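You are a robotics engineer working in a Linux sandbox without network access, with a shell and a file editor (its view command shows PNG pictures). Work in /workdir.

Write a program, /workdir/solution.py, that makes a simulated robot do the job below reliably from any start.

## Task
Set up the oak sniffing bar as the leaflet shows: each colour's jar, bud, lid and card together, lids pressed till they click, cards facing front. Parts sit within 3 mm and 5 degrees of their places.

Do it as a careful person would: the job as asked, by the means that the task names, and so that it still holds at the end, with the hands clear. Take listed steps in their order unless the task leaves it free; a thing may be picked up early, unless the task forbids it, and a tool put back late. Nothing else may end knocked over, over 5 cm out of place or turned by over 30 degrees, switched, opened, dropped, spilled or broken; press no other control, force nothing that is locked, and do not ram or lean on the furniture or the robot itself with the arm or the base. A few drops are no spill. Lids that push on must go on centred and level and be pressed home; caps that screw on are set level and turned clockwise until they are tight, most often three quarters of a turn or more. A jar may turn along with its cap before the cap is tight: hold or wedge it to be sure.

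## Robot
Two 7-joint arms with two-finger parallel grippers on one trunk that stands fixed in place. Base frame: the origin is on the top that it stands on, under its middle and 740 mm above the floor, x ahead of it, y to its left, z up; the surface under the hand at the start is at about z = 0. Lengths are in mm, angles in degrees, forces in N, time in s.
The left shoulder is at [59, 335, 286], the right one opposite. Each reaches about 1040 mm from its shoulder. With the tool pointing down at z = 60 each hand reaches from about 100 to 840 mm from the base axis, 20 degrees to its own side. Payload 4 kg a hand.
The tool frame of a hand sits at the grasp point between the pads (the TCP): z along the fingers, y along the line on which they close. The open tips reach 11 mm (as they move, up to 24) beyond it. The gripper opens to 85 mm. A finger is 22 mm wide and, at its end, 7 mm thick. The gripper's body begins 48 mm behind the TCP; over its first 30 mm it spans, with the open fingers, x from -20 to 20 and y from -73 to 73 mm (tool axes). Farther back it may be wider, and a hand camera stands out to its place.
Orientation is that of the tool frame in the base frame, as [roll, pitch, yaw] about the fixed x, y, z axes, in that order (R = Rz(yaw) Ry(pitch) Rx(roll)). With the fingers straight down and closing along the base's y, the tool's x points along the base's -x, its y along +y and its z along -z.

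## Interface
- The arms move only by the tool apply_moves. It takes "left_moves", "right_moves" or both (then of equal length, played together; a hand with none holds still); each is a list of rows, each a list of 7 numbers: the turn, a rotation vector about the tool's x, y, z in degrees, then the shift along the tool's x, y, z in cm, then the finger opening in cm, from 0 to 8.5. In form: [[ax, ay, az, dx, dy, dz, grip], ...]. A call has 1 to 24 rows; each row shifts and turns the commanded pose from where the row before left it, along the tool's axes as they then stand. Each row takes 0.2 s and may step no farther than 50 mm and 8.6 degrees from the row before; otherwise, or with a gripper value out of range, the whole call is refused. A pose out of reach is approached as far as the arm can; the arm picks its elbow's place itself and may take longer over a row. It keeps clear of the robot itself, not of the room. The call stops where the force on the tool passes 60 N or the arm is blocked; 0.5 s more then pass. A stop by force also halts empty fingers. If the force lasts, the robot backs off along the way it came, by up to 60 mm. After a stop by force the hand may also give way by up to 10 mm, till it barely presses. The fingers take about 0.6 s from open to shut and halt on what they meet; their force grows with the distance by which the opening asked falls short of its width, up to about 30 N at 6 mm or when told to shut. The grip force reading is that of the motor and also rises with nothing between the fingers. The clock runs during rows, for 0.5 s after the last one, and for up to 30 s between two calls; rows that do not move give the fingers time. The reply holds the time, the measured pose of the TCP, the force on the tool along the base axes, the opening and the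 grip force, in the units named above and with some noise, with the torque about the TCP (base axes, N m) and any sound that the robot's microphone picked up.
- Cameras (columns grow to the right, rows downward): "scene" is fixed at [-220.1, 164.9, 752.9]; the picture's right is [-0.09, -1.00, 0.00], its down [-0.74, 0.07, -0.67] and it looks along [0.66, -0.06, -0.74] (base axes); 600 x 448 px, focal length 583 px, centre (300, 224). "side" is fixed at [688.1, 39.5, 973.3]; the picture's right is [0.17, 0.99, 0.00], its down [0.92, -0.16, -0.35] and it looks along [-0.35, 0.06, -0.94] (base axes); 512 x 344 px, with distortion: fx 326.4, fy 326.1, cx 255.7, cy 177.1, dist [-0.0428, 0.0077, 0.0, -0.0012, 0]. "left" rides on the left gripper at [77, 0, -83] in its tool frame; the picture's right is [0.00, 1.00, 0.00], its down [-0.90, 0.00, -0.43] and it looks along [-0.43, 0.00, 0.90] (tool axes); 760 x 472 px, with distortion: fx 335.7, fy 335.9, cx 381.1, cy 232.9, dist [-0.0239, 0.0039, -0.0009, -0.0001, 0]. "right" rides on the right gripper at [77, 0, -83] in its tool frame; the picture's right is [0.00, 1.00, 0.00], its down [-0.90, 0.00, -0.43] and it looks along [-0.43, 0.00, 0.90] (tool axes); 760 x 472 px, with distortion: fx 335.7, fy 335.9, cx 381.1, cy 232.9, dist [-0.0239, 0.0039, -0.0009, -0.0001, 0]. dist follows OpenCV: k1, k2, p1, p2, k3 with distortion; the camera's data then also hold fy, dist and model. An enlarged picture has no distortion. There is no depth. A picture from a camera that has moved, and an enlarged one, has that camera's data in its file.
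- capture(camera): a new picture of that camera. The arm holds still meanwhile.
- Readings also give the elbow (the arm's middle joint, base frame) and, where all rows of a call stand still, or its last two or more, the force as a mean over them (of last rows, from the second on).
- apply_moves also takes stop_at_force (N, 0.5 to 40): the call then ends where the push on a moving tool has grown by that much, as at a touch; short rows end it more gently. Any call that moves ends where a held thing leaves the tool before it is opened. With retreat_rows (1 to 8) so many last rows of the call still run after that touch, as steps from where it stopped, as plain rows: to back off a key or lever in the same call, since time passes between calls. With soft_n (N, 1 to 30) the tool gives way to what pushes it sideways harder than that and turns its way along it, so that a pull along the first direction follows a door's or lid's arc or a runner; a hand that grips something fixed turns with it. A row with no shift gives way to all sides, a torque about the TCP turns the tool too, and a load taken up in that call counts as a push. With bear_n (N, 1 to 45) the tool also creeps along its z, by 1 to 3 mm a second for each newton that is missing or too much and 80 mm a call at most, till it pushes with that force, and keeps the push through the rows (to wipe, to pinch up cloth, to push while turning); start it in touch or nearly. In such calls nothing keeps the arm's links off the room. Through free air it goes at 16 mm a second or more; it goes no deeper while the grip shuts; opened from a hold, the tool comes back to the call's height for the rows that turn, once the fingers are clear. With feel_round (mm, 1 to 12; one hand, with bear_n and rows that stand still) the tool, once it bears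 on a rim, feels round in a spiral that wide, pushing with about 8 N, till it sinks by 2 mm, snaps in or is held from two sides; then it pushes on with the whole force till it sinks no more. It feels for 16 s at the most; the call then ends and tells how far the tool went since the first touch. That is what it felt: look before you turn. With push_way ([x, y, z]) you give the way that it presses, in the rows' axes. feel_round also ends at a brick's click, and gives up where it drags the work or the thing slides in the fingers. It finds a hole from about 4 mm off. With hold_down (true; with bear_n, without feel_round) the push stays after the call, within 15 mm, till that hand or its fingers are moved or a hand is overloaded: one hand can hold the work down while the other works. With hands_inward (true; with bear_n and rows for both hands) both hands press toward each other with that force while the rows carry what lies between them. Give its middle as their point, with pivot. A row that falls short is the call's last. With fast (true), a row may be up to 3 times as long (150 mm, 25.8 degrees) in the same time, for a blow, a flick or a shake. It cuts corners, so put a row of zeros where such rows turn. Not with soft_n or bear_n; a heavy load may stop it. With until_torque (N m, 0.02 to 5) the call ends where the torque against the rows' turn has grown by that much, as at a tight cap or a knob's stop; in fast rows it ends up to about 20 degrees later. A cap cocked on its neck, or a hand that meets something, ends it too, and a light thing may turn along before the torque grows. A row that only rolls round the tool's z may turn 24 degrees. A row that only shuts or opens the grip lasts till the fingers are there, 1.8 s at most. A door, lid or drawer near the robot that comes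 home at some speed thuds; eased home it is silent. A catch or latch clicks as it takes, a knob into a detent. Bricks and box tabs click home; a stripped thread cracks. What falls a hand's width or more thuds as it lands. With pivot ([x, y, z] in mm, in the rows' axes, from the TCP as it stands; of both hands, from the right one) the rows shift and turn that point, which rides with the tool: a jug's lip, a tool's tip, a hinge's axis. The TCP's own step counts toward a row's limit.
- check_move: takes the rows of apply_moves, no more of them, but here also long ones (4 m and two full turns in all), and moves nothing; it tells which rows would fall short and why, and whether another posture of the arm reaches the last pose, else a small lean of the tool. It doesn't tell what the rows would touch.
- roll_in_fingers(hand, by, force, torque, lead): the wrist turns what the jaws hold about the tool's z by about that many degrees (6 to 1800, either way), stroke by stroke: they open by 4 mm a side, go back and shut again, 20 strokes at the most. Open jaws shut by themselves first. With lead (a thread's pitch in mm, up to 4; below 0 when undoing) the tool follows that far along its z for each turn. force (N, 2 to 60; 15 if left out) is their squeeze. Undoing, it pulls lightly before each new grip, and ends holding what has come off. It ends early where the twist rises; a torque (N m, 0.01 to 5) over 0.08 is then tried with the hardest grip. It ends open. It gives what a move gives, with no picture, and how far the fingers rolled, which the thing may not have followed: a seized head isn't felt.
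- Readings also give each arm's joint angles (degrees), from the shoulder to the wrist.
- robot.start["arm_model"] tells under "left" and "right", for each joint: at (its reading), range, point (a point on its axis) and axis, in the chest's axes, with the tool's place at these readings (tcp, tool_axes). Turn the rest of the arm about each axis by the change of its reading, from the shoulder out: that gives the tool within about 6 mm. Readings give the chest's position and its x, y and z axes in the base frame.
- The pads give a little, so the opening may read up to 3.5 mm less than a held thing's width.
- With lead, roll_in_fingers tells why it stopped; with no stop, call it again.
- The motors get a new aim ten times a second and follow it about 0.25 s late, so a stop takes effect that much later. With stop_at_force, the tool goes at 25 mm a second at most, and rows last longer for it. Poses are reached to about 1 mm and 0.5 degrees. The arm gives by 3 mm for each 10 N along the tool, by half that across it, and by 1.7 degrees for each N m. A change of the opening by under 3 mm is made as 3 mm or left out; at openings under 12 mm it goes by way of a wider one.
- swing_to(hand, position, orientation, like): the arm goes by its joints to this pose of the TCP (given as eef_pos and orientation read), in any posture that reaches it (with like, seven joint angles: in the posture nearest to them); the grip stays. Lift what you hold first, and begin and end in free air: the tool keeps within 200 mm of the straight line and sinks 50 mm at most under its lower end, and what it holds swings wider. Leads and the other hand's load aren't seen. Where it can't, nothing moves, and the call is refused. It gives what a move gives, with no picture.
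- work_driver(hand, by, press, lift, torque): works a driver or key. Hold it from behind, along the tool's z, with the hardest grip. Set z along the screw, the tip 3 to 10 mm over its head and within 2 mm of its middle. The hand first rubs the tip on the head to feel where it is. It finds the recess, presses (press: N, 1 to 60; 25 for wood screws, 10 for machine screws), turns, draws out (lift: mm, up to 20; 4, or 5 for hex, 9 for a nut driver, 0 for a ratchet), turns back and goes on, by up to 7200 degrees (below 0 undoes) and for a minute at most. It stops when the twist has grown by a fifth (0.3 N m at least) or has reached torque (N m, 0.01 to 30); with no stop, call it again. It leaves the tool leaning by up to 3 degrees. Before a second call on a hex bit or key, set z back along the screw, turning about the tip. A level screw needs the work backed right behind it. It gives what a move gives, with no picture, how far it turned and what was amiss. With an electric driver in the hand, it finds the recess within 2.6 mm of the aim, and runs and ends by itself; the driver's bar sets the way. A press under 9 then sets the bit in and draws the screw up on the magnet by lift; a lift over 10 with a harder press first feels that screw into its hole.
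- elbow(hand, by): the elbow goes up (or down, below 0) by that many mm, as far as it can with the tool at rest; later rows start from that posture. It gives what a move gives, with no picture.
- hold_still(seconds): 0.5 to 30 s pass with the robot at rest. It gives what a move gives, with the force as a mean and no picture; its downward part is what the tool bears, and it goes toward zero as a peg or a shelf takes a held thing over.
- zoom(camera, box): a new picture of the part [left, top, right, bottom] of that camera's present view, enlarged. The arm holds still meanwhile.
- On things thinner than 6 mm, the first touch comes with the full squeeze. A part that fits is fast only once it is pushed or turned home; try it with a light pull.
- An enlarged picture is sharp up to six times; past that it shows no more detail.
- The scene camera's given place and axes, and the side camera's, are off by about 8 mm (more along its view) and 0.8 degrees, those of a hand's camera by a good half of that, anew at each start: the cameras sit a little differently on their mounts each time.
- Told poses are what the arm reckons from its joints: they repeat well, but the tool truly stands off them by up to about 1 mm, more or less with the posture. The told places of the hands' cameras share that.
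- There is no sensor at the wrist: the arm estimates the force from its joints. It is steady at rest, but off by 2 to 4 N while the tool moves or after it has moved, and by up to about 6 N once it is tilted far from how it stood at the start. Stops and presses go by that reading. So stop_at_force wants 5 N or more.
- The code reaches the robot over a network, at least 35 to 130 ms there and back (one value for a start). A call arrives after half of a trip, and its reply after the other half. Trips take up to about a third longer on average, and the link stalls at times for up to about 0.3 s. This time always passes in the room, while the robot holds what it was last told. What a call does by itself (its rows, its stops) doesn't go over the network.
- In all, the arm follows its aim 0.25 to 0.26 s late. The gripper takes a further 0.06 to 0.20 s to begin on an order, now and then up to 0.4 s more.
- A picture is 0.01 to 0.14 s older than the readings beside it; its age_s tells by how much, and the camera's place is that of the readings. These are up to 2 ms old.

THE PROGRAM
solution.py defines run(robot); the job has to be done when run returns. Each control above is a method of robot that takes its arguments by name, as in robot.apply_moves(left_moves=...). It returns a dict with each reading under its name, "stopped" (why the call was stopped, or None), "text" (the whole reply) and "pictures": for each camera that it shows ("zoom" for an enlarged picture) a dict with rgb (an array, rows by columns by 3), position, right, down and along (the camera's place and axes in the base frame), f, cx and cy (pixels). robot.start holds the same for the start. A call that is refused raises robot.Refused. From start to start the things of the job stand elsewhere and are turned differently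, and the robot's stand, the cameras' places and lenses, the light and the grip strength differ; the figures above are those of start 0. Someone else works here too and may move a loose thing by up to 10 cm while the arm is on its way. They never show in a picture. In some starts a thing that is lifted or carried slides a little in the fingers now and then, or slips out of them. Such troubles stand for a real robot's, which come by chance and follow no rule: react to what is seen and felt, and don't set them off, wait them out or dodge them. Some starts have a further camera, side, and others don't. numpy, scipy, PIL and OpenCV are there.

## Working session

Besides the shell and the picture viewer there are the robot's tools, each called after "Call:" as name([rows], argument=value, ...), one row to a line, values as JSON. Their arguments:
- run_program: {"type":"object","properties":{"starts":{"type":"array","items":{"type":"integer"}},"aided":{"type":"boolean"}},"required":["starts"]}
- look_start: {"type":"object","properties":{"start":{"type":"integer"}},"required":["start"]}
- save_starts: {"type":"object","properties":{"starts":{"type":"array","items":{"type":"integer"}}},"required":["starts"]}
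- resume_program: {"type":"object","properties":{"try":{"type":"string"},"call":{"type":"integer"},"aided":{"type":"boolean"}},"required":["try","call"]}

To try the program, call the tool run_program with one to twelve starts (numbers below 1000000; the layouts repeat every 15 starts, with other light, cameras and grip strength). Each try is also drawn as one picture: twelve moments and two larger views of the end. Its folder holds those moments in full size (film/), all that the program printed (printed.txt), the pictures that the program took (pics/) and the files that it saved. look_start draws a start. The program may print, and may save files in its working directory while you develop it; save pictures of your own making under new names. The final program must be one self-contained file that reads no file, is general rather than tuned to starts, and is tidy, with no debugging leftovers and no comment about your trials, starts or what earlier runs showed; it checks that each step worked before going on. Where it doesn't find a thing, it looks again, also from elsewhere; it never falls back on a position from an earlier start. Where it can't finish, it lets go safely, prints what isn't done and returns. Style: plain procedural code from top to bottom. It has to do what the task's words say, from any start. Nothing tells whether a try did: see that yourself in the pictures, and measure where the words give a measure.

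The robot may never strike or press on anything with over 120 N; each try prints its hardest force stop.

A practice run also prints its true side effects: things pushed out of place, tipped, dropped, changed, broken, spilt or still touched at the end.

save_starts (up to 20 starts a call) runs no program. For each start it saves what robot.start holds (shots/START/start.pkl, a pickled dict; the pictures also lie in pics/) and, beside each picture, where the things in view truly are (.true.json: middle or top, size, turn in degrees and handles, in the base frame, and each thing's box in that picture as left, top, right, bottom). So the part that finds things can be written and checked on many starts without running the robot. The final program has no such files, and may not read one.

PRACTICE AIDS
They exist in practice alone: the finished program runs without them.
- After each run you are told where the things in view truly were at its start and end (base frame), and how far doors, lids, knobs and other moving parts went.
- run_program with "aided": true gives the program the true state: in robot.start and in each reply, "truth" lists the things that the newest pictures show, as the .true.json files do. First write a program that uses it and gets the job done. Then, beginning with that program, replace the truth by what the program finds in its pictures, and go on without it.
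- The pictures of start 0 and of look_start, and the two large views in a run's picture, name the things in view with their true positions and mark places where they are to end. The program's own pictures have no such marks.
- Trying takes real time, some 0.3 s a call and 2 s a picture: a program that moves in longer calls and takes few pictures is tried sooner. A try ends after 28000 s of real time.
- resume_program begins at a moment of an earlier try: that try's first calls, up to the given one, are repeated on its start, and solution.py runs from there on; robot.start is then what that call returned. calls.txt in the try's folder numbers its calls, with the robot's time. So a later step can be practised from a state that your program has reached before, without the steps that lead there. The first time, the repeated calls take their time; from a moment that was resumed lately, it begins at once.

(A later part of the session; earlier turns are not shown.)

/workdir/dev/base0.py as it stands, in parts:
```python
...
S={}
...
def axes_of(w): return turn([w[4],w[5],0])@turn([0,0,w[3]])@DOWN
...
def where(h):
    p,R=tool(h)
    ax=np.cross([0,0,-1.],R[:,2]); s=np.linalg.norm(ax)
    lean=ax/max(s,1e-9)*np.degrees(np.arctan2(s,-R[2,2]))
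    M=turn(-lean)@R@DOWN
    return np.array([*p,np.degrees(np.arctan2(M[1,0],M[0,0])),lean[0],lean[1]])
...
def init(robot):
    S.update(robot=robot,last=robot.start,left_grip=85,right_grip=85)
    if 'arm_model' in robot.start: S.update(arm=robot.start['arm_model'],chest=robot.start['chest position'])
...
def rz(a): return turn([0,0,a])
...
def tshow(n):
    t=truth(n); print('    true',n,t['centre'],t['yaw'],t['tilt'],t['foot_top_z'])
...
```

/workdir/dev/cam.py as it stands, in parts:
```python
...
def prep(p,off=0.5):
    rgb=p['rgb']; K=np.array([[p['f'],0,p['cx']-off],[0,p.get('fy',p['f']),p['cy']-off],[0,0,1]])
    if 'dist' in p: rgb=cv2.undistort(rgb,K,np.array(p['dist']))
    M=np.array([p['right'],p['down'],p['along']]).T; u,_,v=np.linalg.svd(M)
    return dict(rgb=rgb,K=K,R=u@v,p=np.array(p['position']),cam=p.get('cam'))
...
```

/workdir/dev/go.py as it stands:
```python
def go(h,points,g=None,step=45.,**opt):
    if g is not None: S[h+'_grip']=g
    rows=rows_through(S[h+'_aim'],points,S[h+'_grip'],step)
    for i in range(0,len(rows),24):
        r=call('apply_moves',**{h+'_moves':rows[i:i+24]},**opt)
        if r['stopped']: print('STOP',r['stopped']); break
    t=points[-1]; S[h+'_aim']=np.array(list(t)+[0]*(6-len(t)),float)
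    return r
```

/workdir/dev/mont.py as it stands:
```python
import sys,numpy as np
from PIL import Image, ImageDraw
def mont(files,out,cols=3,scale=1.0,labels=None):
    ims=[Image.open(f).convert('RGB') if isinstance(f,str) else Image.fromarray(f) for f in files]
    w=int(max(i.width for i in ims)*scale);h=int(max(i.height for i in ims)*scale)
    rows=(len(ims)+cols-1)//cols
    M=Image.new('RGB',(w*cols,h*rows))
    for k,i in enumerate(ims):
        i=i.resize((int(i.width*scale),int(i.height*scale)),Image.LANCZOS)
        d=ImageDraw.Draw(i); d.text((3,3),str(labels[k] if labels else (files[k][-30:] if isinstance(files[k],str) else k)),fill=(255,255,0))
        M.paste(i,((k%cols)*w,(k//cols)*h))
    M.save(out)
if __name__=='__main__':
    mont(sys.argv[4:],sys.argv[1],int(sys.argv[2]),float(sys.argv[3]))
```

View /workdir/dev/m1.png

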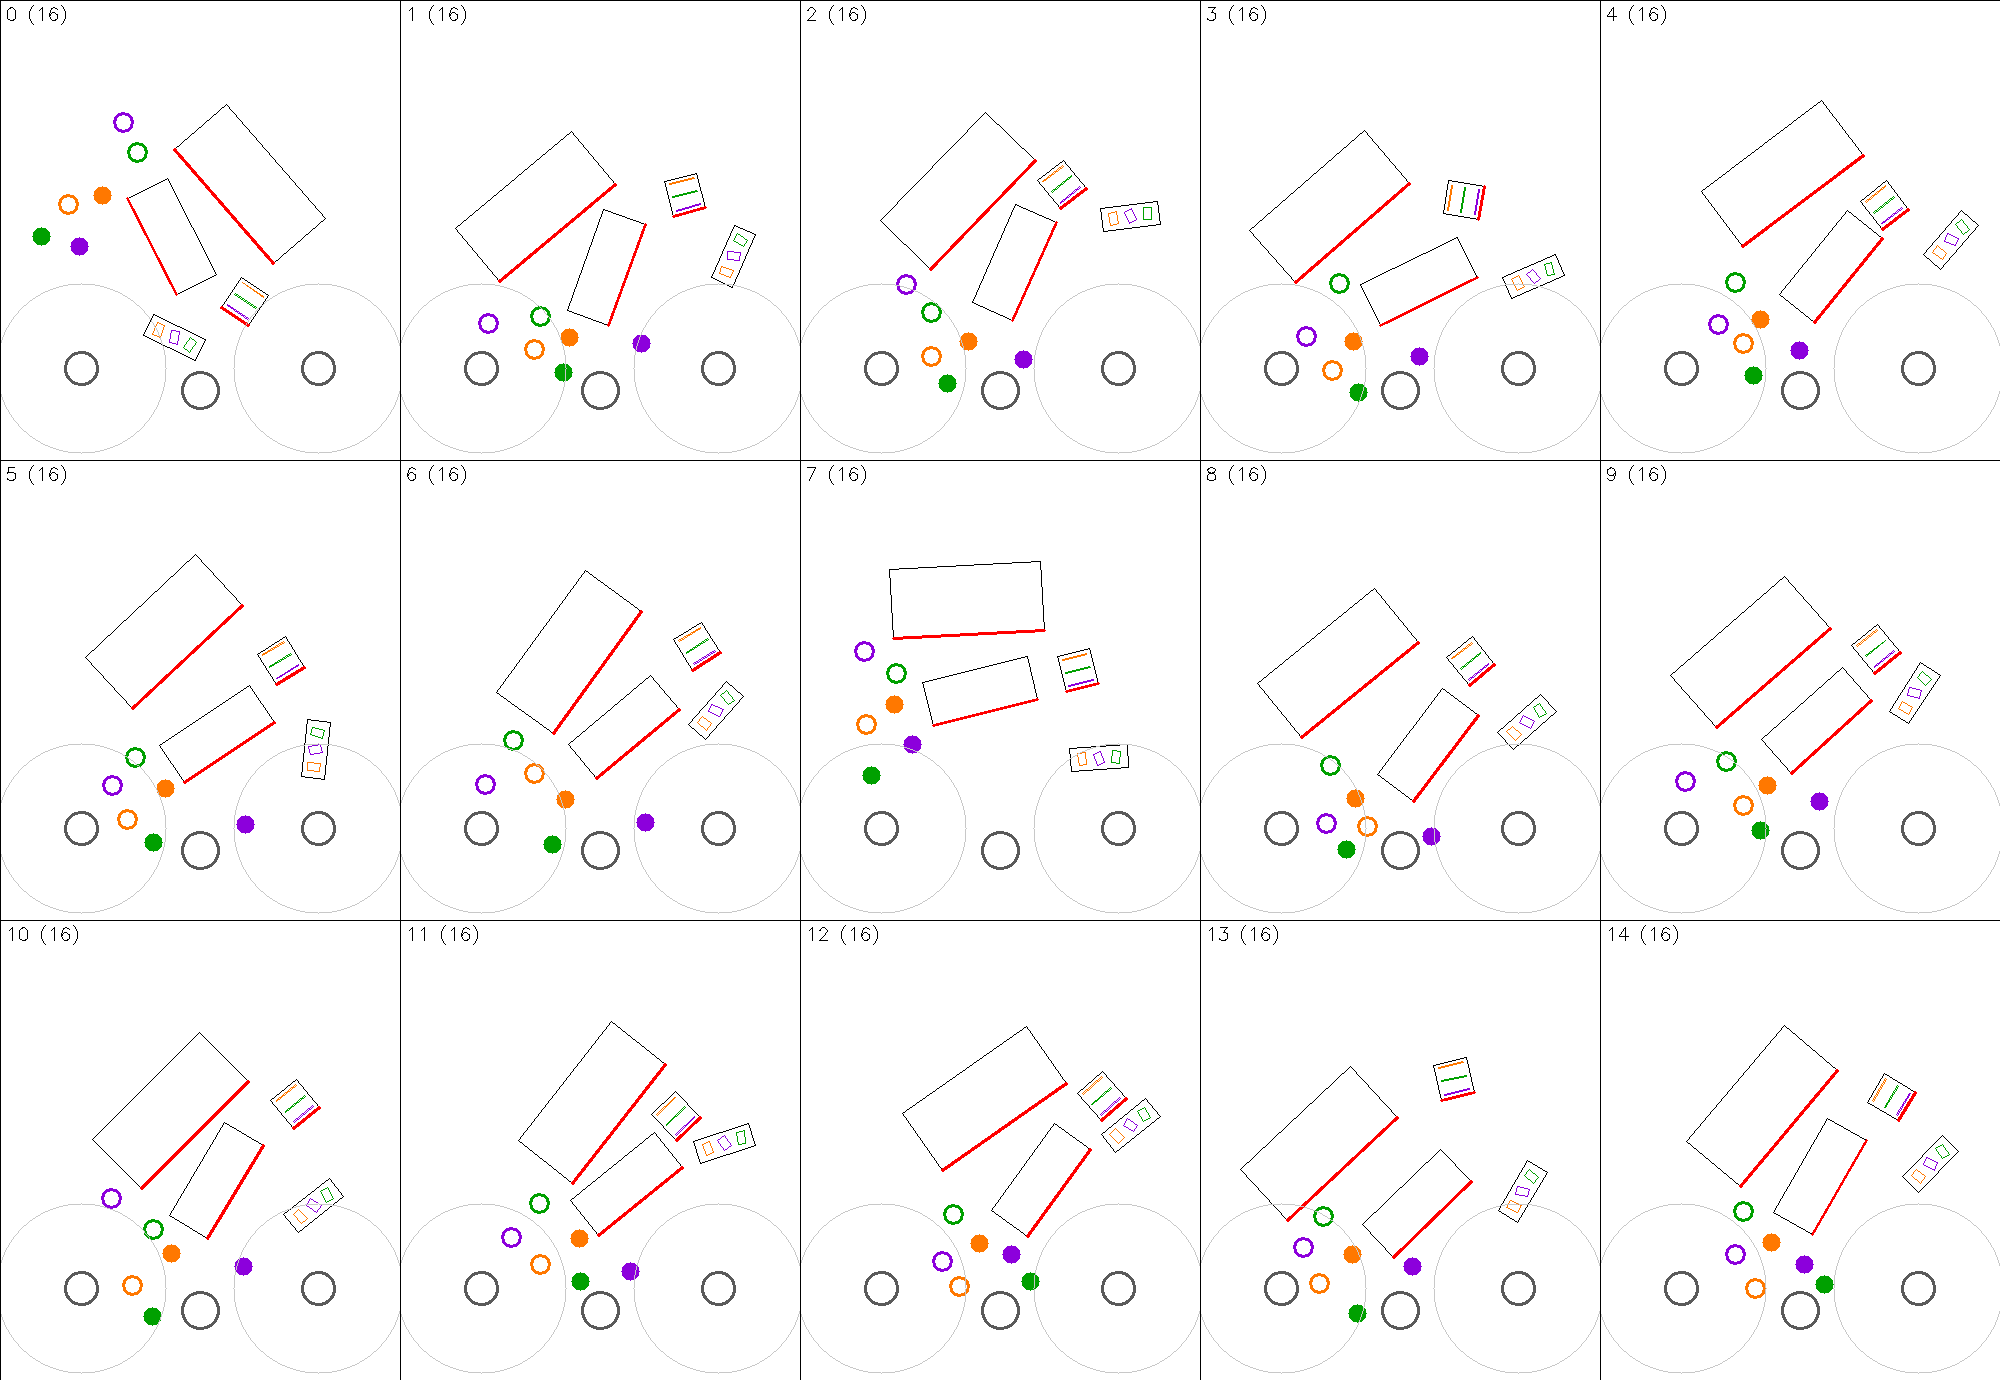

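```bash
cd /workdir; for r in 004_start8 004_start14 004_start11; do echo == $r; head -c 5000 runs/$r/printed.txt | cut -c1-260; done; sed -n '/^def run/,$p' runs/004_start8/solution.py
```

```text
== 004_start8
green sniffing jar [  2. 148.] left      X     X     X     X     X     X     X     X     X     X     X     X
green sniffing jar [  2. 148.] right  other other other other other other other other other    ok    ok    ok
purple sniffing jar [ 37. -88.] left      X     X     X    ok     X    ok     X     X     X    ok    ok    ok
purple sniffing jar [ 37. -88.] right      X     X other other     X other     X     X    ok    ok    ok    ok
orange lens lid [64. 91.] left  other other other    ok    ok    ok    ok    ok     X    ok    ok    ok
orange lens lid [64. 91.] right  other other other other other     X other other     X    ok    ok     X
13.314210414886475
== 004_start14
green sniffing jar [ 71. -68.] left  other     X     X    ok    ok     X    ok     X     X    ok    ok    ok
green sniffing jar [ 71. -68.] right  other     X     X other other     X other     X     X    ok    ok    ok
purple sniffing jar [126. -13.] left  other other other    ok    ok    ok    ok    ok    ok    ok    ok    ok
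purple sniffing jar [126. -13.] right  other other other other other other other other    ok    ok    ok    ok
orange lens lid [ 60. 125.] left      X     X     X     X     X     X     X     X     X     X     X     X
orange lens lid [ 60. 125.] right  other other other other other other other other other    ok    ok    ok
13.419801712036133
== 004_start11
green sniffing jar [78. 55.] left  other other other     X     X     X    ok     X    ok     X     X     X
green sniffing jar [78. 55.] right  other other other     X     X     X other     X other     X     X     X
purple sniffing jar [107. -86.] left  other other other    ok    ok    ok    ok    ok    ok    ok    ok    ok
purple sniffing jar [107. -86.] right     ok    ok    ok    ok    ok    ok    ok    ok    ok other other other
9.914454936981201
def run(robot):
    s=robot.start
    T={t['name']:t for t in s['truth']}
    out=[]
    t0=time.time()
    for n,t in T.items():
        c=np.array(t['centre'])
        if not ('sniffing' in n or 'lid' in n or 'bud' in n): continue
        if np.hypot(*c[:2])>190 : continue
        z={'jar':45,'lid':23,'bud':30}[n.split()[-1]]
        for h in ('left','right'):
            p,R=pose(s,h)
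            line=''
            for yaw in range(-180,180,30):
                R1=down(yaw)
                p1=np.array([c[0],c[1],200.]); p0=np.array([300,c[1],280.])
                rows=[[0,0,-yaw,*(R.T@(p0-p)/10),8.5],[0,0,0,*(R1.T@(p1-p0)/10),7],[0,0,0,0,0,(200-z)/10,7]]
                r=robot.check_move(**{h+'_moves':rows})
                out.append((n,h,yaw,c,r['text']))
                tx=r['text']
                line+=' %5s'%('ok' if 'short' not in tx else 'X' if 'no clear' in tx else 'other')
            print(n,c[:2],h,line)
    print(time.time()-t0)
    pickle.dump(out,open('probe.pkl','wb'))
```

```bash
cd /workdir; ls runs/004_start8/film runs/007_start11/film | head -30; python3 dev/mont.py dev/m1.png 3 1.0 shots/8/pics/000_side.png shots/13/pics/000_scene.png shots/3/pics/000_scene.png $(ls runs/004_start8/film/* | sed -n '4p;8p;12p')
```

```text
runs/004_start8/film:
00_0s.png
01_0s.png
02_0s.png
03_0s.png
04_0s.png
05_0s.png
06_4s.png
07_4s.png
08_4s.png
09_4s.png
10_4s.png
11_4s.png

runs/007_start11/film:
00_0s.png
01_10s.png
02_26s.png
03_33s.png
04_40s.png
05_57s.png
06_63s.png
07_75s.png
08_80s.png
09_85s.png
10_96s.png
11_96s.png
```

View /workdir/dev/m1.png

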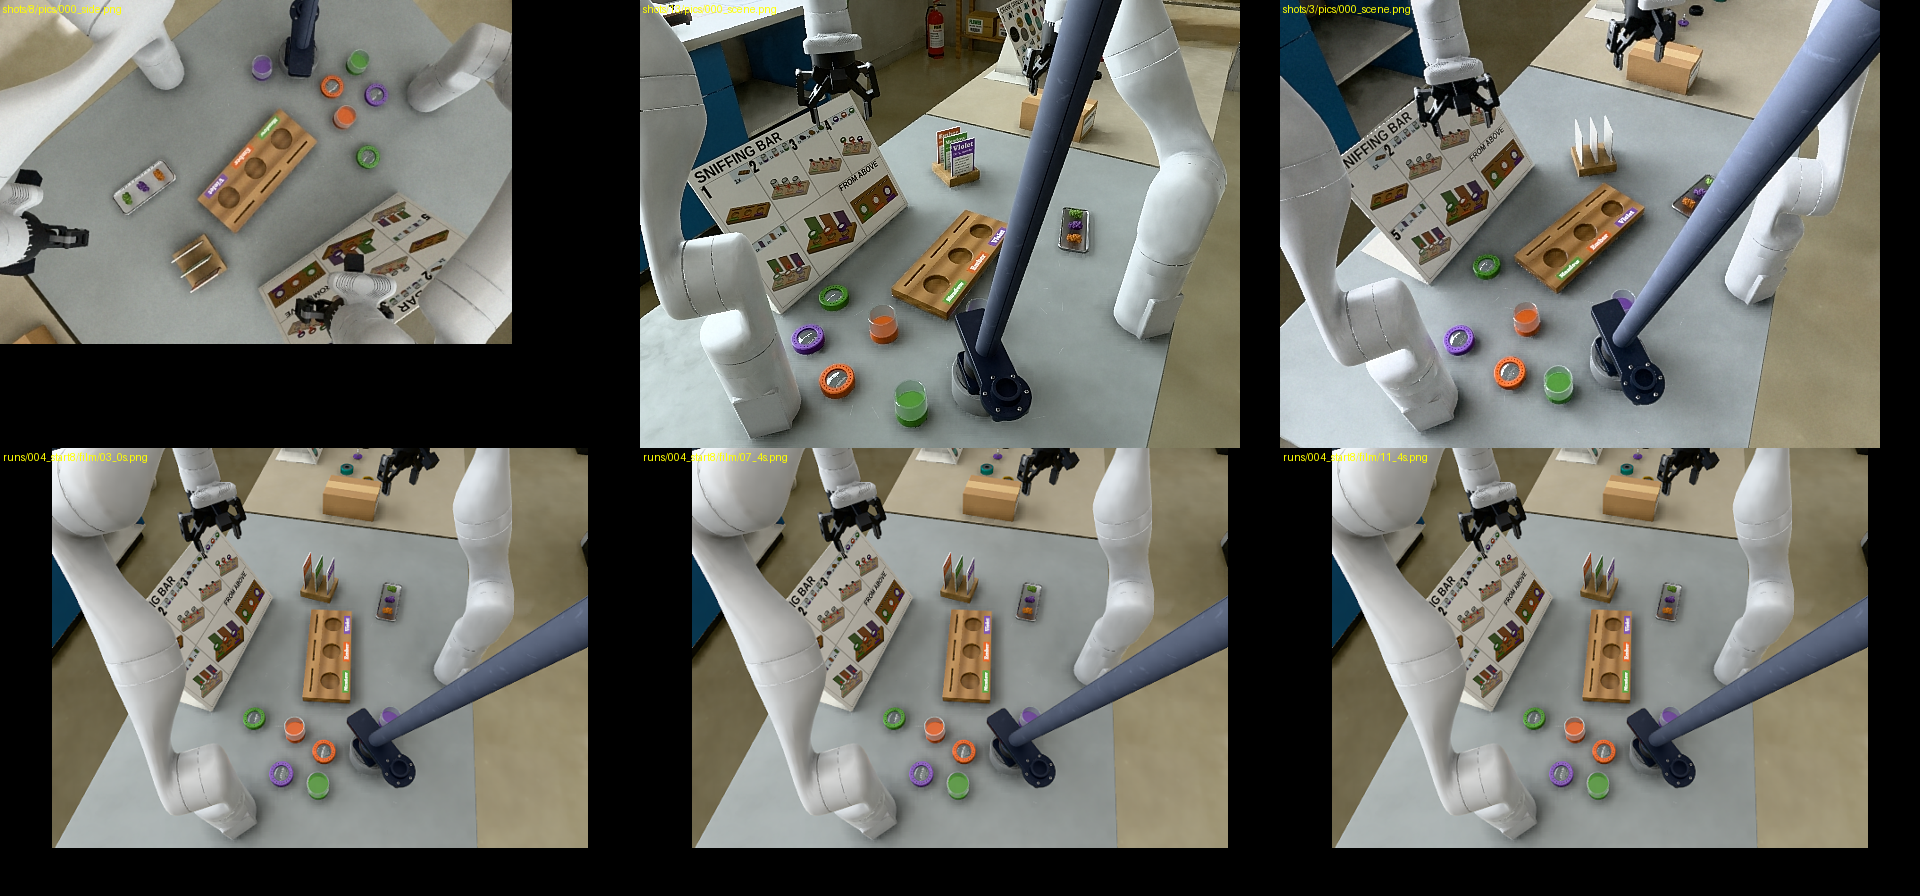

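```bash
cd /workdir; cat > /tmp/v.py <<'E'
import sys; sys.path.insert(0,'dev')
from cam import *
def ray(s,c,uv):
    p=pickle.load(open(f'shots/{s}/start.pkl','rb'))['pictures'][c]; v=prep(p)
    d=v['R']@np.linalg.inv(v['K'])@[*uv,1]; return v['p'],d
def ony(s,c,uv,y=0):
    p,d=ray(s,c,uv); return p+d*(y-p[1])/d[1]
def oz(s,c,uv,z):
    p,d=ray(s,c,uv); return p+d*(z-p[2])/d[2]
print(ray(13,'scene',(0,0))[0],ray(3,'scene',(0,0))[0])
for uv in((348,345),(400,175),(462,5),(368,390)): print(13,ony(13,'scene',uv))
for uv in((343,338),(450,180),(575,20),(366,380)): print(3,ony(3,'scene',uv))
for uv in((318,313),(342,308),(350,410),(388,400)): print(13,oz(13,'scene',uv,105))
L=pickle.load(open('runs/007_start11/log.pkl','rb'))
print([(p['tag'],p['cam']) for p in L])
from mont import mont
mont([p['rgb'] for p in L if p['tag'].startswith('surv')][:6],'dev/m1.png',2,1.2)
E
python3 /tmp/v.py
```

```text
[-421.2  172.9  672.9] [-302.3  203.8  810.9]
13 [-36.28   0.   138.03]
13 [-109.49    0.    461.63]
13 [-152.97    0.    607.42]
13 [-112.1     0.    141.13]
3 [ 9.04  0.   94.31]
3 [-105.84    0.    566.78]
3 [-148.68    0.    710.2 ]
3 [-74.52   0.   104.63]
13 [ 59.57  14.78 105.  ]
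13 [ 59.82 -26.07 105.  ]
13 [-112.74   22.18  105.  ]
13 [-112.12  -32.21  105.  ]
[('survey', 'left'), ('survey', 'left'), ('bar', 'left'), ('barzoom', 'left'), ('bar', 'left'), ('barzoom', 'left'), ('bar', 'left'), ('barzoom', 'left'), ('bar', 'left'), ('barzoom', 'left'), ('bar', 'left'), ('barzoom', 'left'), ('survey', 'right'), ('survey', 'right'), ('bar', 'right'), ('barzoom', 'right'), ('bar', 'right'), ('barzoom', 'right'), ('bar', 'right'), ('barzoom', 'right'), ('bar', 'right'), ('barzoom', 'right'), ('bar', 'right'), ('barzoom', 'right')]
```

View /workdir/dev/m1.png

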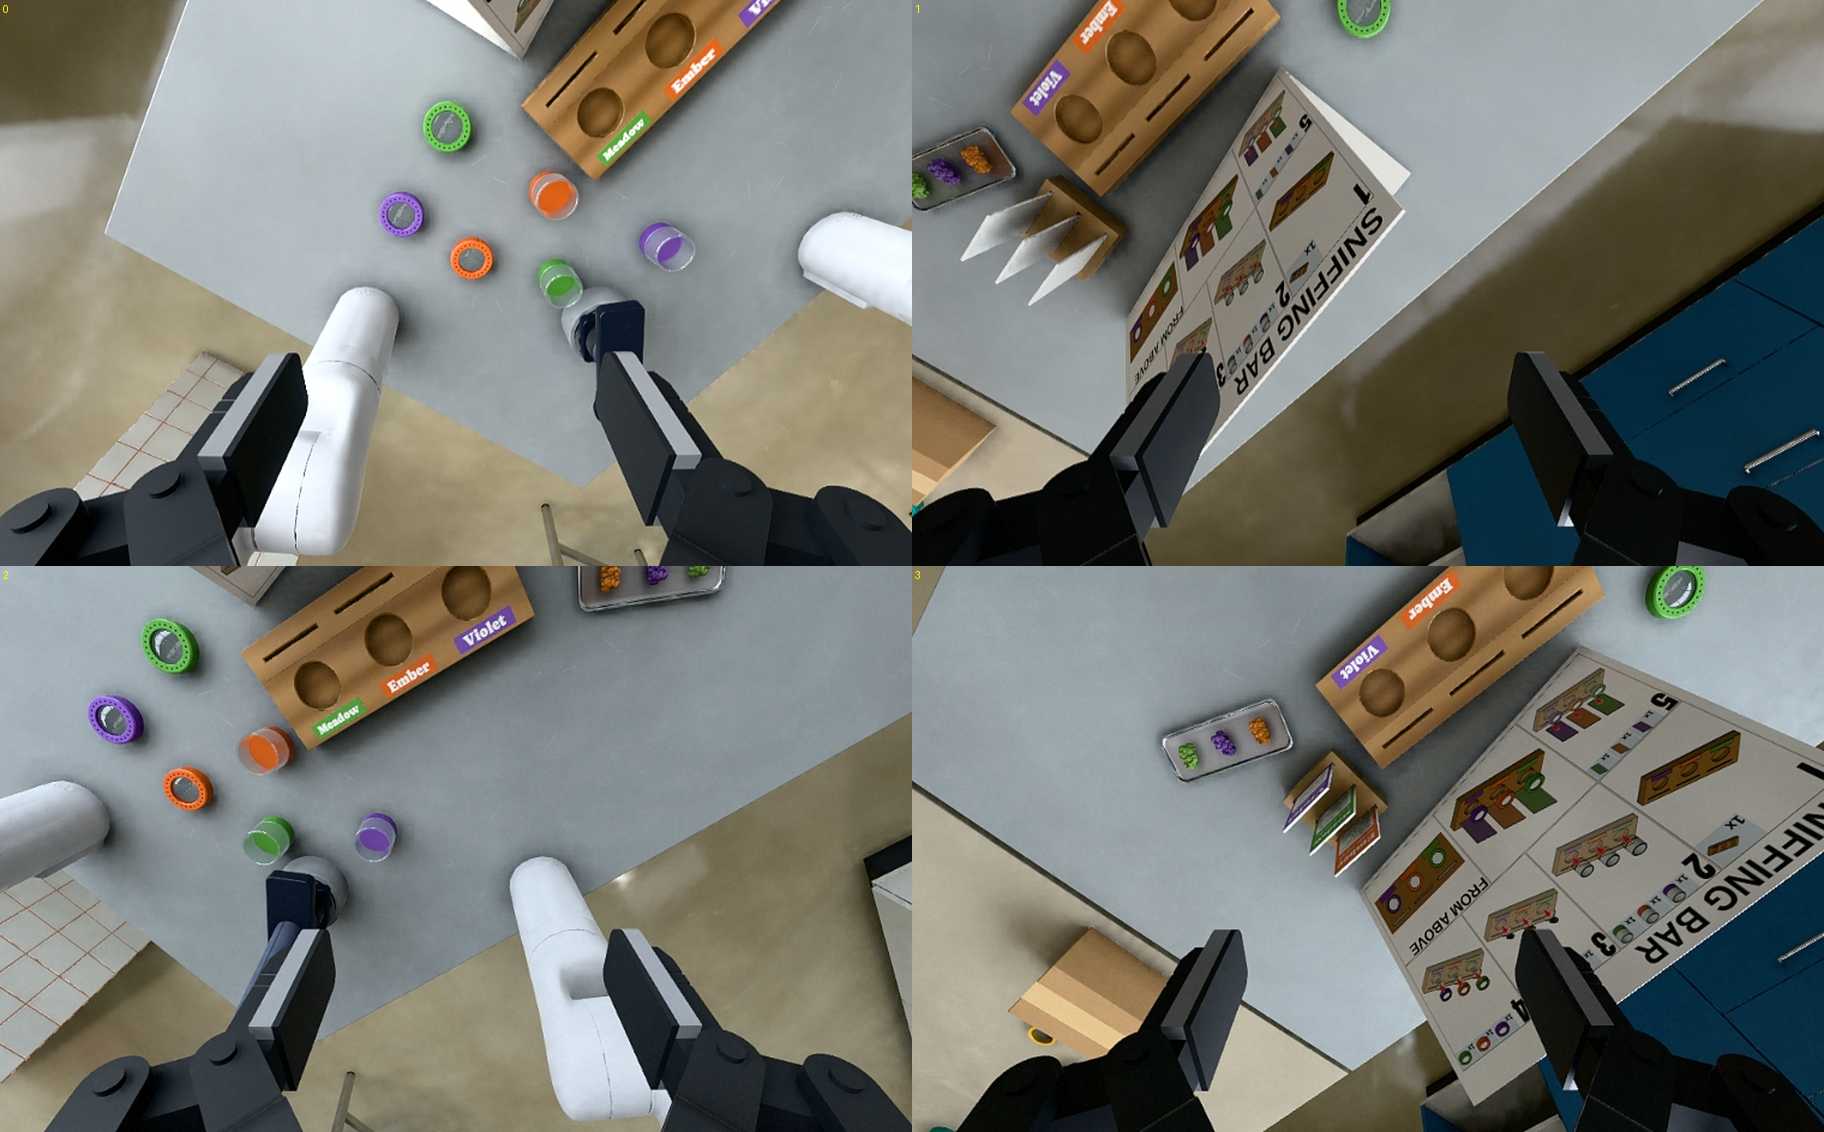

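```bash
cd /workdir; cat > dev/e9.py <<'E'
def run(robot):
    init(robot); h='right'; n='purple name card'; S['right_grip']=0
    w=where(h); W=np.array([441.8,54.6,0])+rz(-76.15)@[96,42,0]; y=-76.15
    S[h+'_aim']=w.copy(); B=rz(y); z=w[2]
    def P(dx,dy,dz,dyaw=0): return [*(W+B@[dx,dy,z+dz]),y+dyaw,0,0]
    for dx,dy,da in ((0,1,0),(0,1.6,0),(0,2.2,0),(0,3,0),(0,-1.6,0),(0,-2.2,0),(1.2,0,0),(2,0,0),(2.8,0,0),(-2,0,0),(0,0,1.5),(0,0,2.5)):
        go(h,[P(0,0,0),P(0,0,16),P(dx,dy,16,da)],step=5)
        w=where(h); R=axes_of(w); foot=(w[:3]+R@[0,0,110]-W)@B
        for dz in (10,8,6,4,0):
            go(h,[P(dx,dy,dz,da)],step=2); F=np.array(S['last'][h+'_ft_force'])
            if F[2]>7: break
        print(dx,dy,da,'foot',foot.round(1),'reached',dz,(where(h)[2]-z).round(1),'F',(F@B).round(1))
        if dz>0: go(h,[P(dx,dy,16,da),P(0,0,16),P(0,0,0)],step=3)
    tshow(n)
E
cat dev/base0.py dev/go.py dev/e9.py > solution.py
cat > /tmp/v.py <<'E'
import sys; sys.path.insert(0,'dev')
import pickle
from mont import mont
L=pickle.load(open('runs/008_start7/log.pkl','rb'))
print([(i,p['tag']) for i,p in enumerate(L)])
idx=[i for i,p in enumerate(L) if 'zoom' in p['tag'] and 'bar' not in p['tag']]
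mont([L[i]['rgb'] for i in idx],'dev/m1.png',3,0.8,[str(i)+L[i]['tag'] for i in idx])
E
python3 /tmp/v.py
```

```text
[(0, 'bar'), (1, 'barzoom'), (2, 'bar'), (3, 'barzoom'), (4, 'bar'), (5, 'barzoom'), (6, 'bar'), (7, 'barzoom'), (8, 'bar'), (9, 'barzoom'), (10, 'bar'), (11, 'barzoom'), (12, 'bar'), (13, 'barzoom'), (14, 'bar'), (15, 'barzoom'), (16, 'bar'), (17, 'barzoom'), (18, 'bar'), (19, 'barzoom'), (20, 'bar'), (21, 'barzoom'), (22, 'purple sniffing jar'), (23, 'purple sniffing jar zoom'), (24, 'purple sniffing jar'), (25, 'purple sniffing jar zoom'), (26, 'purple sniffing jar'), (27, 'purple sniffing jar zoom'), (28, 'green lens lid'), (29, 'green lens lid zoom'), (30, 'green lens lid'), (31, 'green lens lid zoom'), (32, 'green lens lid'), (33, 'green lens lid zoom'), (34, 'purple bud'), (35, 'purple bud zoom'), (36, 'purple bud'), (37, 'purple bud zoom'), (38, 'purple bud'), (39, 'purple bud zoom'), (40, 'card holder'), (41, 'card holder zoom'), (42, 'card holder'), (43, 'card holder zoom'), (44, 'card holder'), (45, 'card holder zoom'), (46, 'leaf'), (47, 'leafzoom'), (48, 'leafzoom'), (49, 'leafzoom'), (50, 'leafzoom')]
```

Call:
resume_program(try="runs/010_start7", call=105, aided=true)

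```text
start 7: the program ran to its end; ended at 236 s after 64 calls; force stops 0; side effects: sb card purple is still touched; picture: runs/019_start7/film.png
truly, at the start (base frame, mm): oak jar bar middle [442.0, 55.0, 14.0], turned -76.0 degrees; green sniffing jar middle [206.0, 356.0, 26.0], turned -114.0 degrees; green bud middle [259.0, -323.0, 14.0], turned -6.0 degrees; green name card middle [500.0, -216.0, 63.0], turned -76.0 degrees; orange sniffing jar middle [403.0, 293.0, 26.0], turned -96.0 degrees; orange bud middle [252.0, -228.0, 14.0], turned 8.0 degrees; orange name card middle [537.0, -207.0, 63.0], turned -76.0 degrees; purple sniffing jar middle [292.0, 244.0, 26.0], turned -84.0 degrees; purple bud middle [255.0, -275.0, 14.0], turned 22.0 degrees; purple name card middle [463.0, -225.0, 63.0], turned -76.0 degrees; green lens lid middle [491.0, 287.0, 8.0], turned -85.0 degrees; orange lens lid middle [348.0, 370.0, 8.0], turned -76.0 degrees; purple lens lid middle [552.0, 377.0, 8.0], turned -113.0 degrees; leaflet middle [695.0, 92.0, 133.0], turned -87.0 degrees; card holder middle [499.0, -216.0, 13.0], turned -76.0 degrees; sample tray middle [255.0, -276.0, 4.0], turned -86.0 degrees
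truly, at the end (base frame, mm): oak jar bar middle [442.0, 55.0, 14.0], turned -76.0 degrees; green sniffing jar middle [206.0, 356.0, 26.0], turned -114.0 degrees; green bud middle [259.0, -323.0, 14.0], turned -6.0 degrees; green name card middle [500.0, -216.0, 63.0], turned -76.0 degrees; orange sniffing jar middle [435.0, 53.0, 41.0], turned -94.0 degrees; orange bud middle [252.0, -228.0, 14.0], turned 8.0 degrees; orange name card middle [537.0, -207.0, 63.0], turned -76.0 degrees; purple sniffing jar middle [458.0, -41.0, 41.0], turned -87.0 degrees; purple bud middle [255.0, -275.0, 14.0], turned 22.0 degrees; purple name card middle [506.0, -28.0, 73.0], turned -77.0 degrees; green lens lid middle [491.0, 287.0, 8.0], turned -85.0 degrees; orange lens lid middle [435.0, 53.0, 69.0], turned -70.0 degrees; purple lens lid middle [458.0, -41.0, 69.0], turned -116.0 degrees; card holder middle [501.0, -216.0, 13.0], turned -76.0 degrees; leaflet middle [695.0, 92.0, 133.0], turned -87.0 degrees; sample tray middle [255.0, -276.0, 4.0], turned -86.0 degrees
0 1 0 foot [ 0.3  0.9 31.6] reached 0 0.4 F [ 0.8 -0.6  0.5]
0 1.6 0 foot [-0.1  2.4 31.8] reached 6 10.7 F [ 1.7 -1.9  8.6]
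0 2.2 0 foot [-0.2  2.  31.1] reached 8 12.1 F [ 0.8 -0.2  7.5]
0 3 0 foot [-0.   3.5 31. ] reached 8 12.0 F [ 0.8 -1.8  8.7]
0 -1.6 0 foot [ 0.5 -1.2 30.5] reached 0 0.0 F [ 1.4  2.3 -0.1]
0 -2.2 0 foot [ 0.8 -2.5 30.7] reached 6 11.9 F [ 0.  -1.6 10. ]
1.2 0 0 foot [ 1.7  0.1 30.7] reached 0 0.3 F [-0.9  0.6  1.6]
2 0 0 foot [ 2.2  0.  30.6] reached 0 0.4 F [-2.6  1.8  1.1]
2.8 0 0 foot [ 3.2 -0.6 30.7] reached 6 11.9 F [ 2.4 -0.5 10. ]
-2 0 0 foot [-1.3 -0.1 30.8] reached 0 0.5 F [ 3.9 -2.2  2.3]
0 0 1.5 foot [-0.3 -0.4 31.1] reached 0 -0.1 F [1.4 0.8 4.4]
0 0 2.5 foot [ 0.6 -0.5 30.7] reached 6 10.4 F [ 0.5 -1.2  7.9]
    true purple name card [506.0, -28.0, 73.0] -77.0 0 [15.0, 130.0]
```

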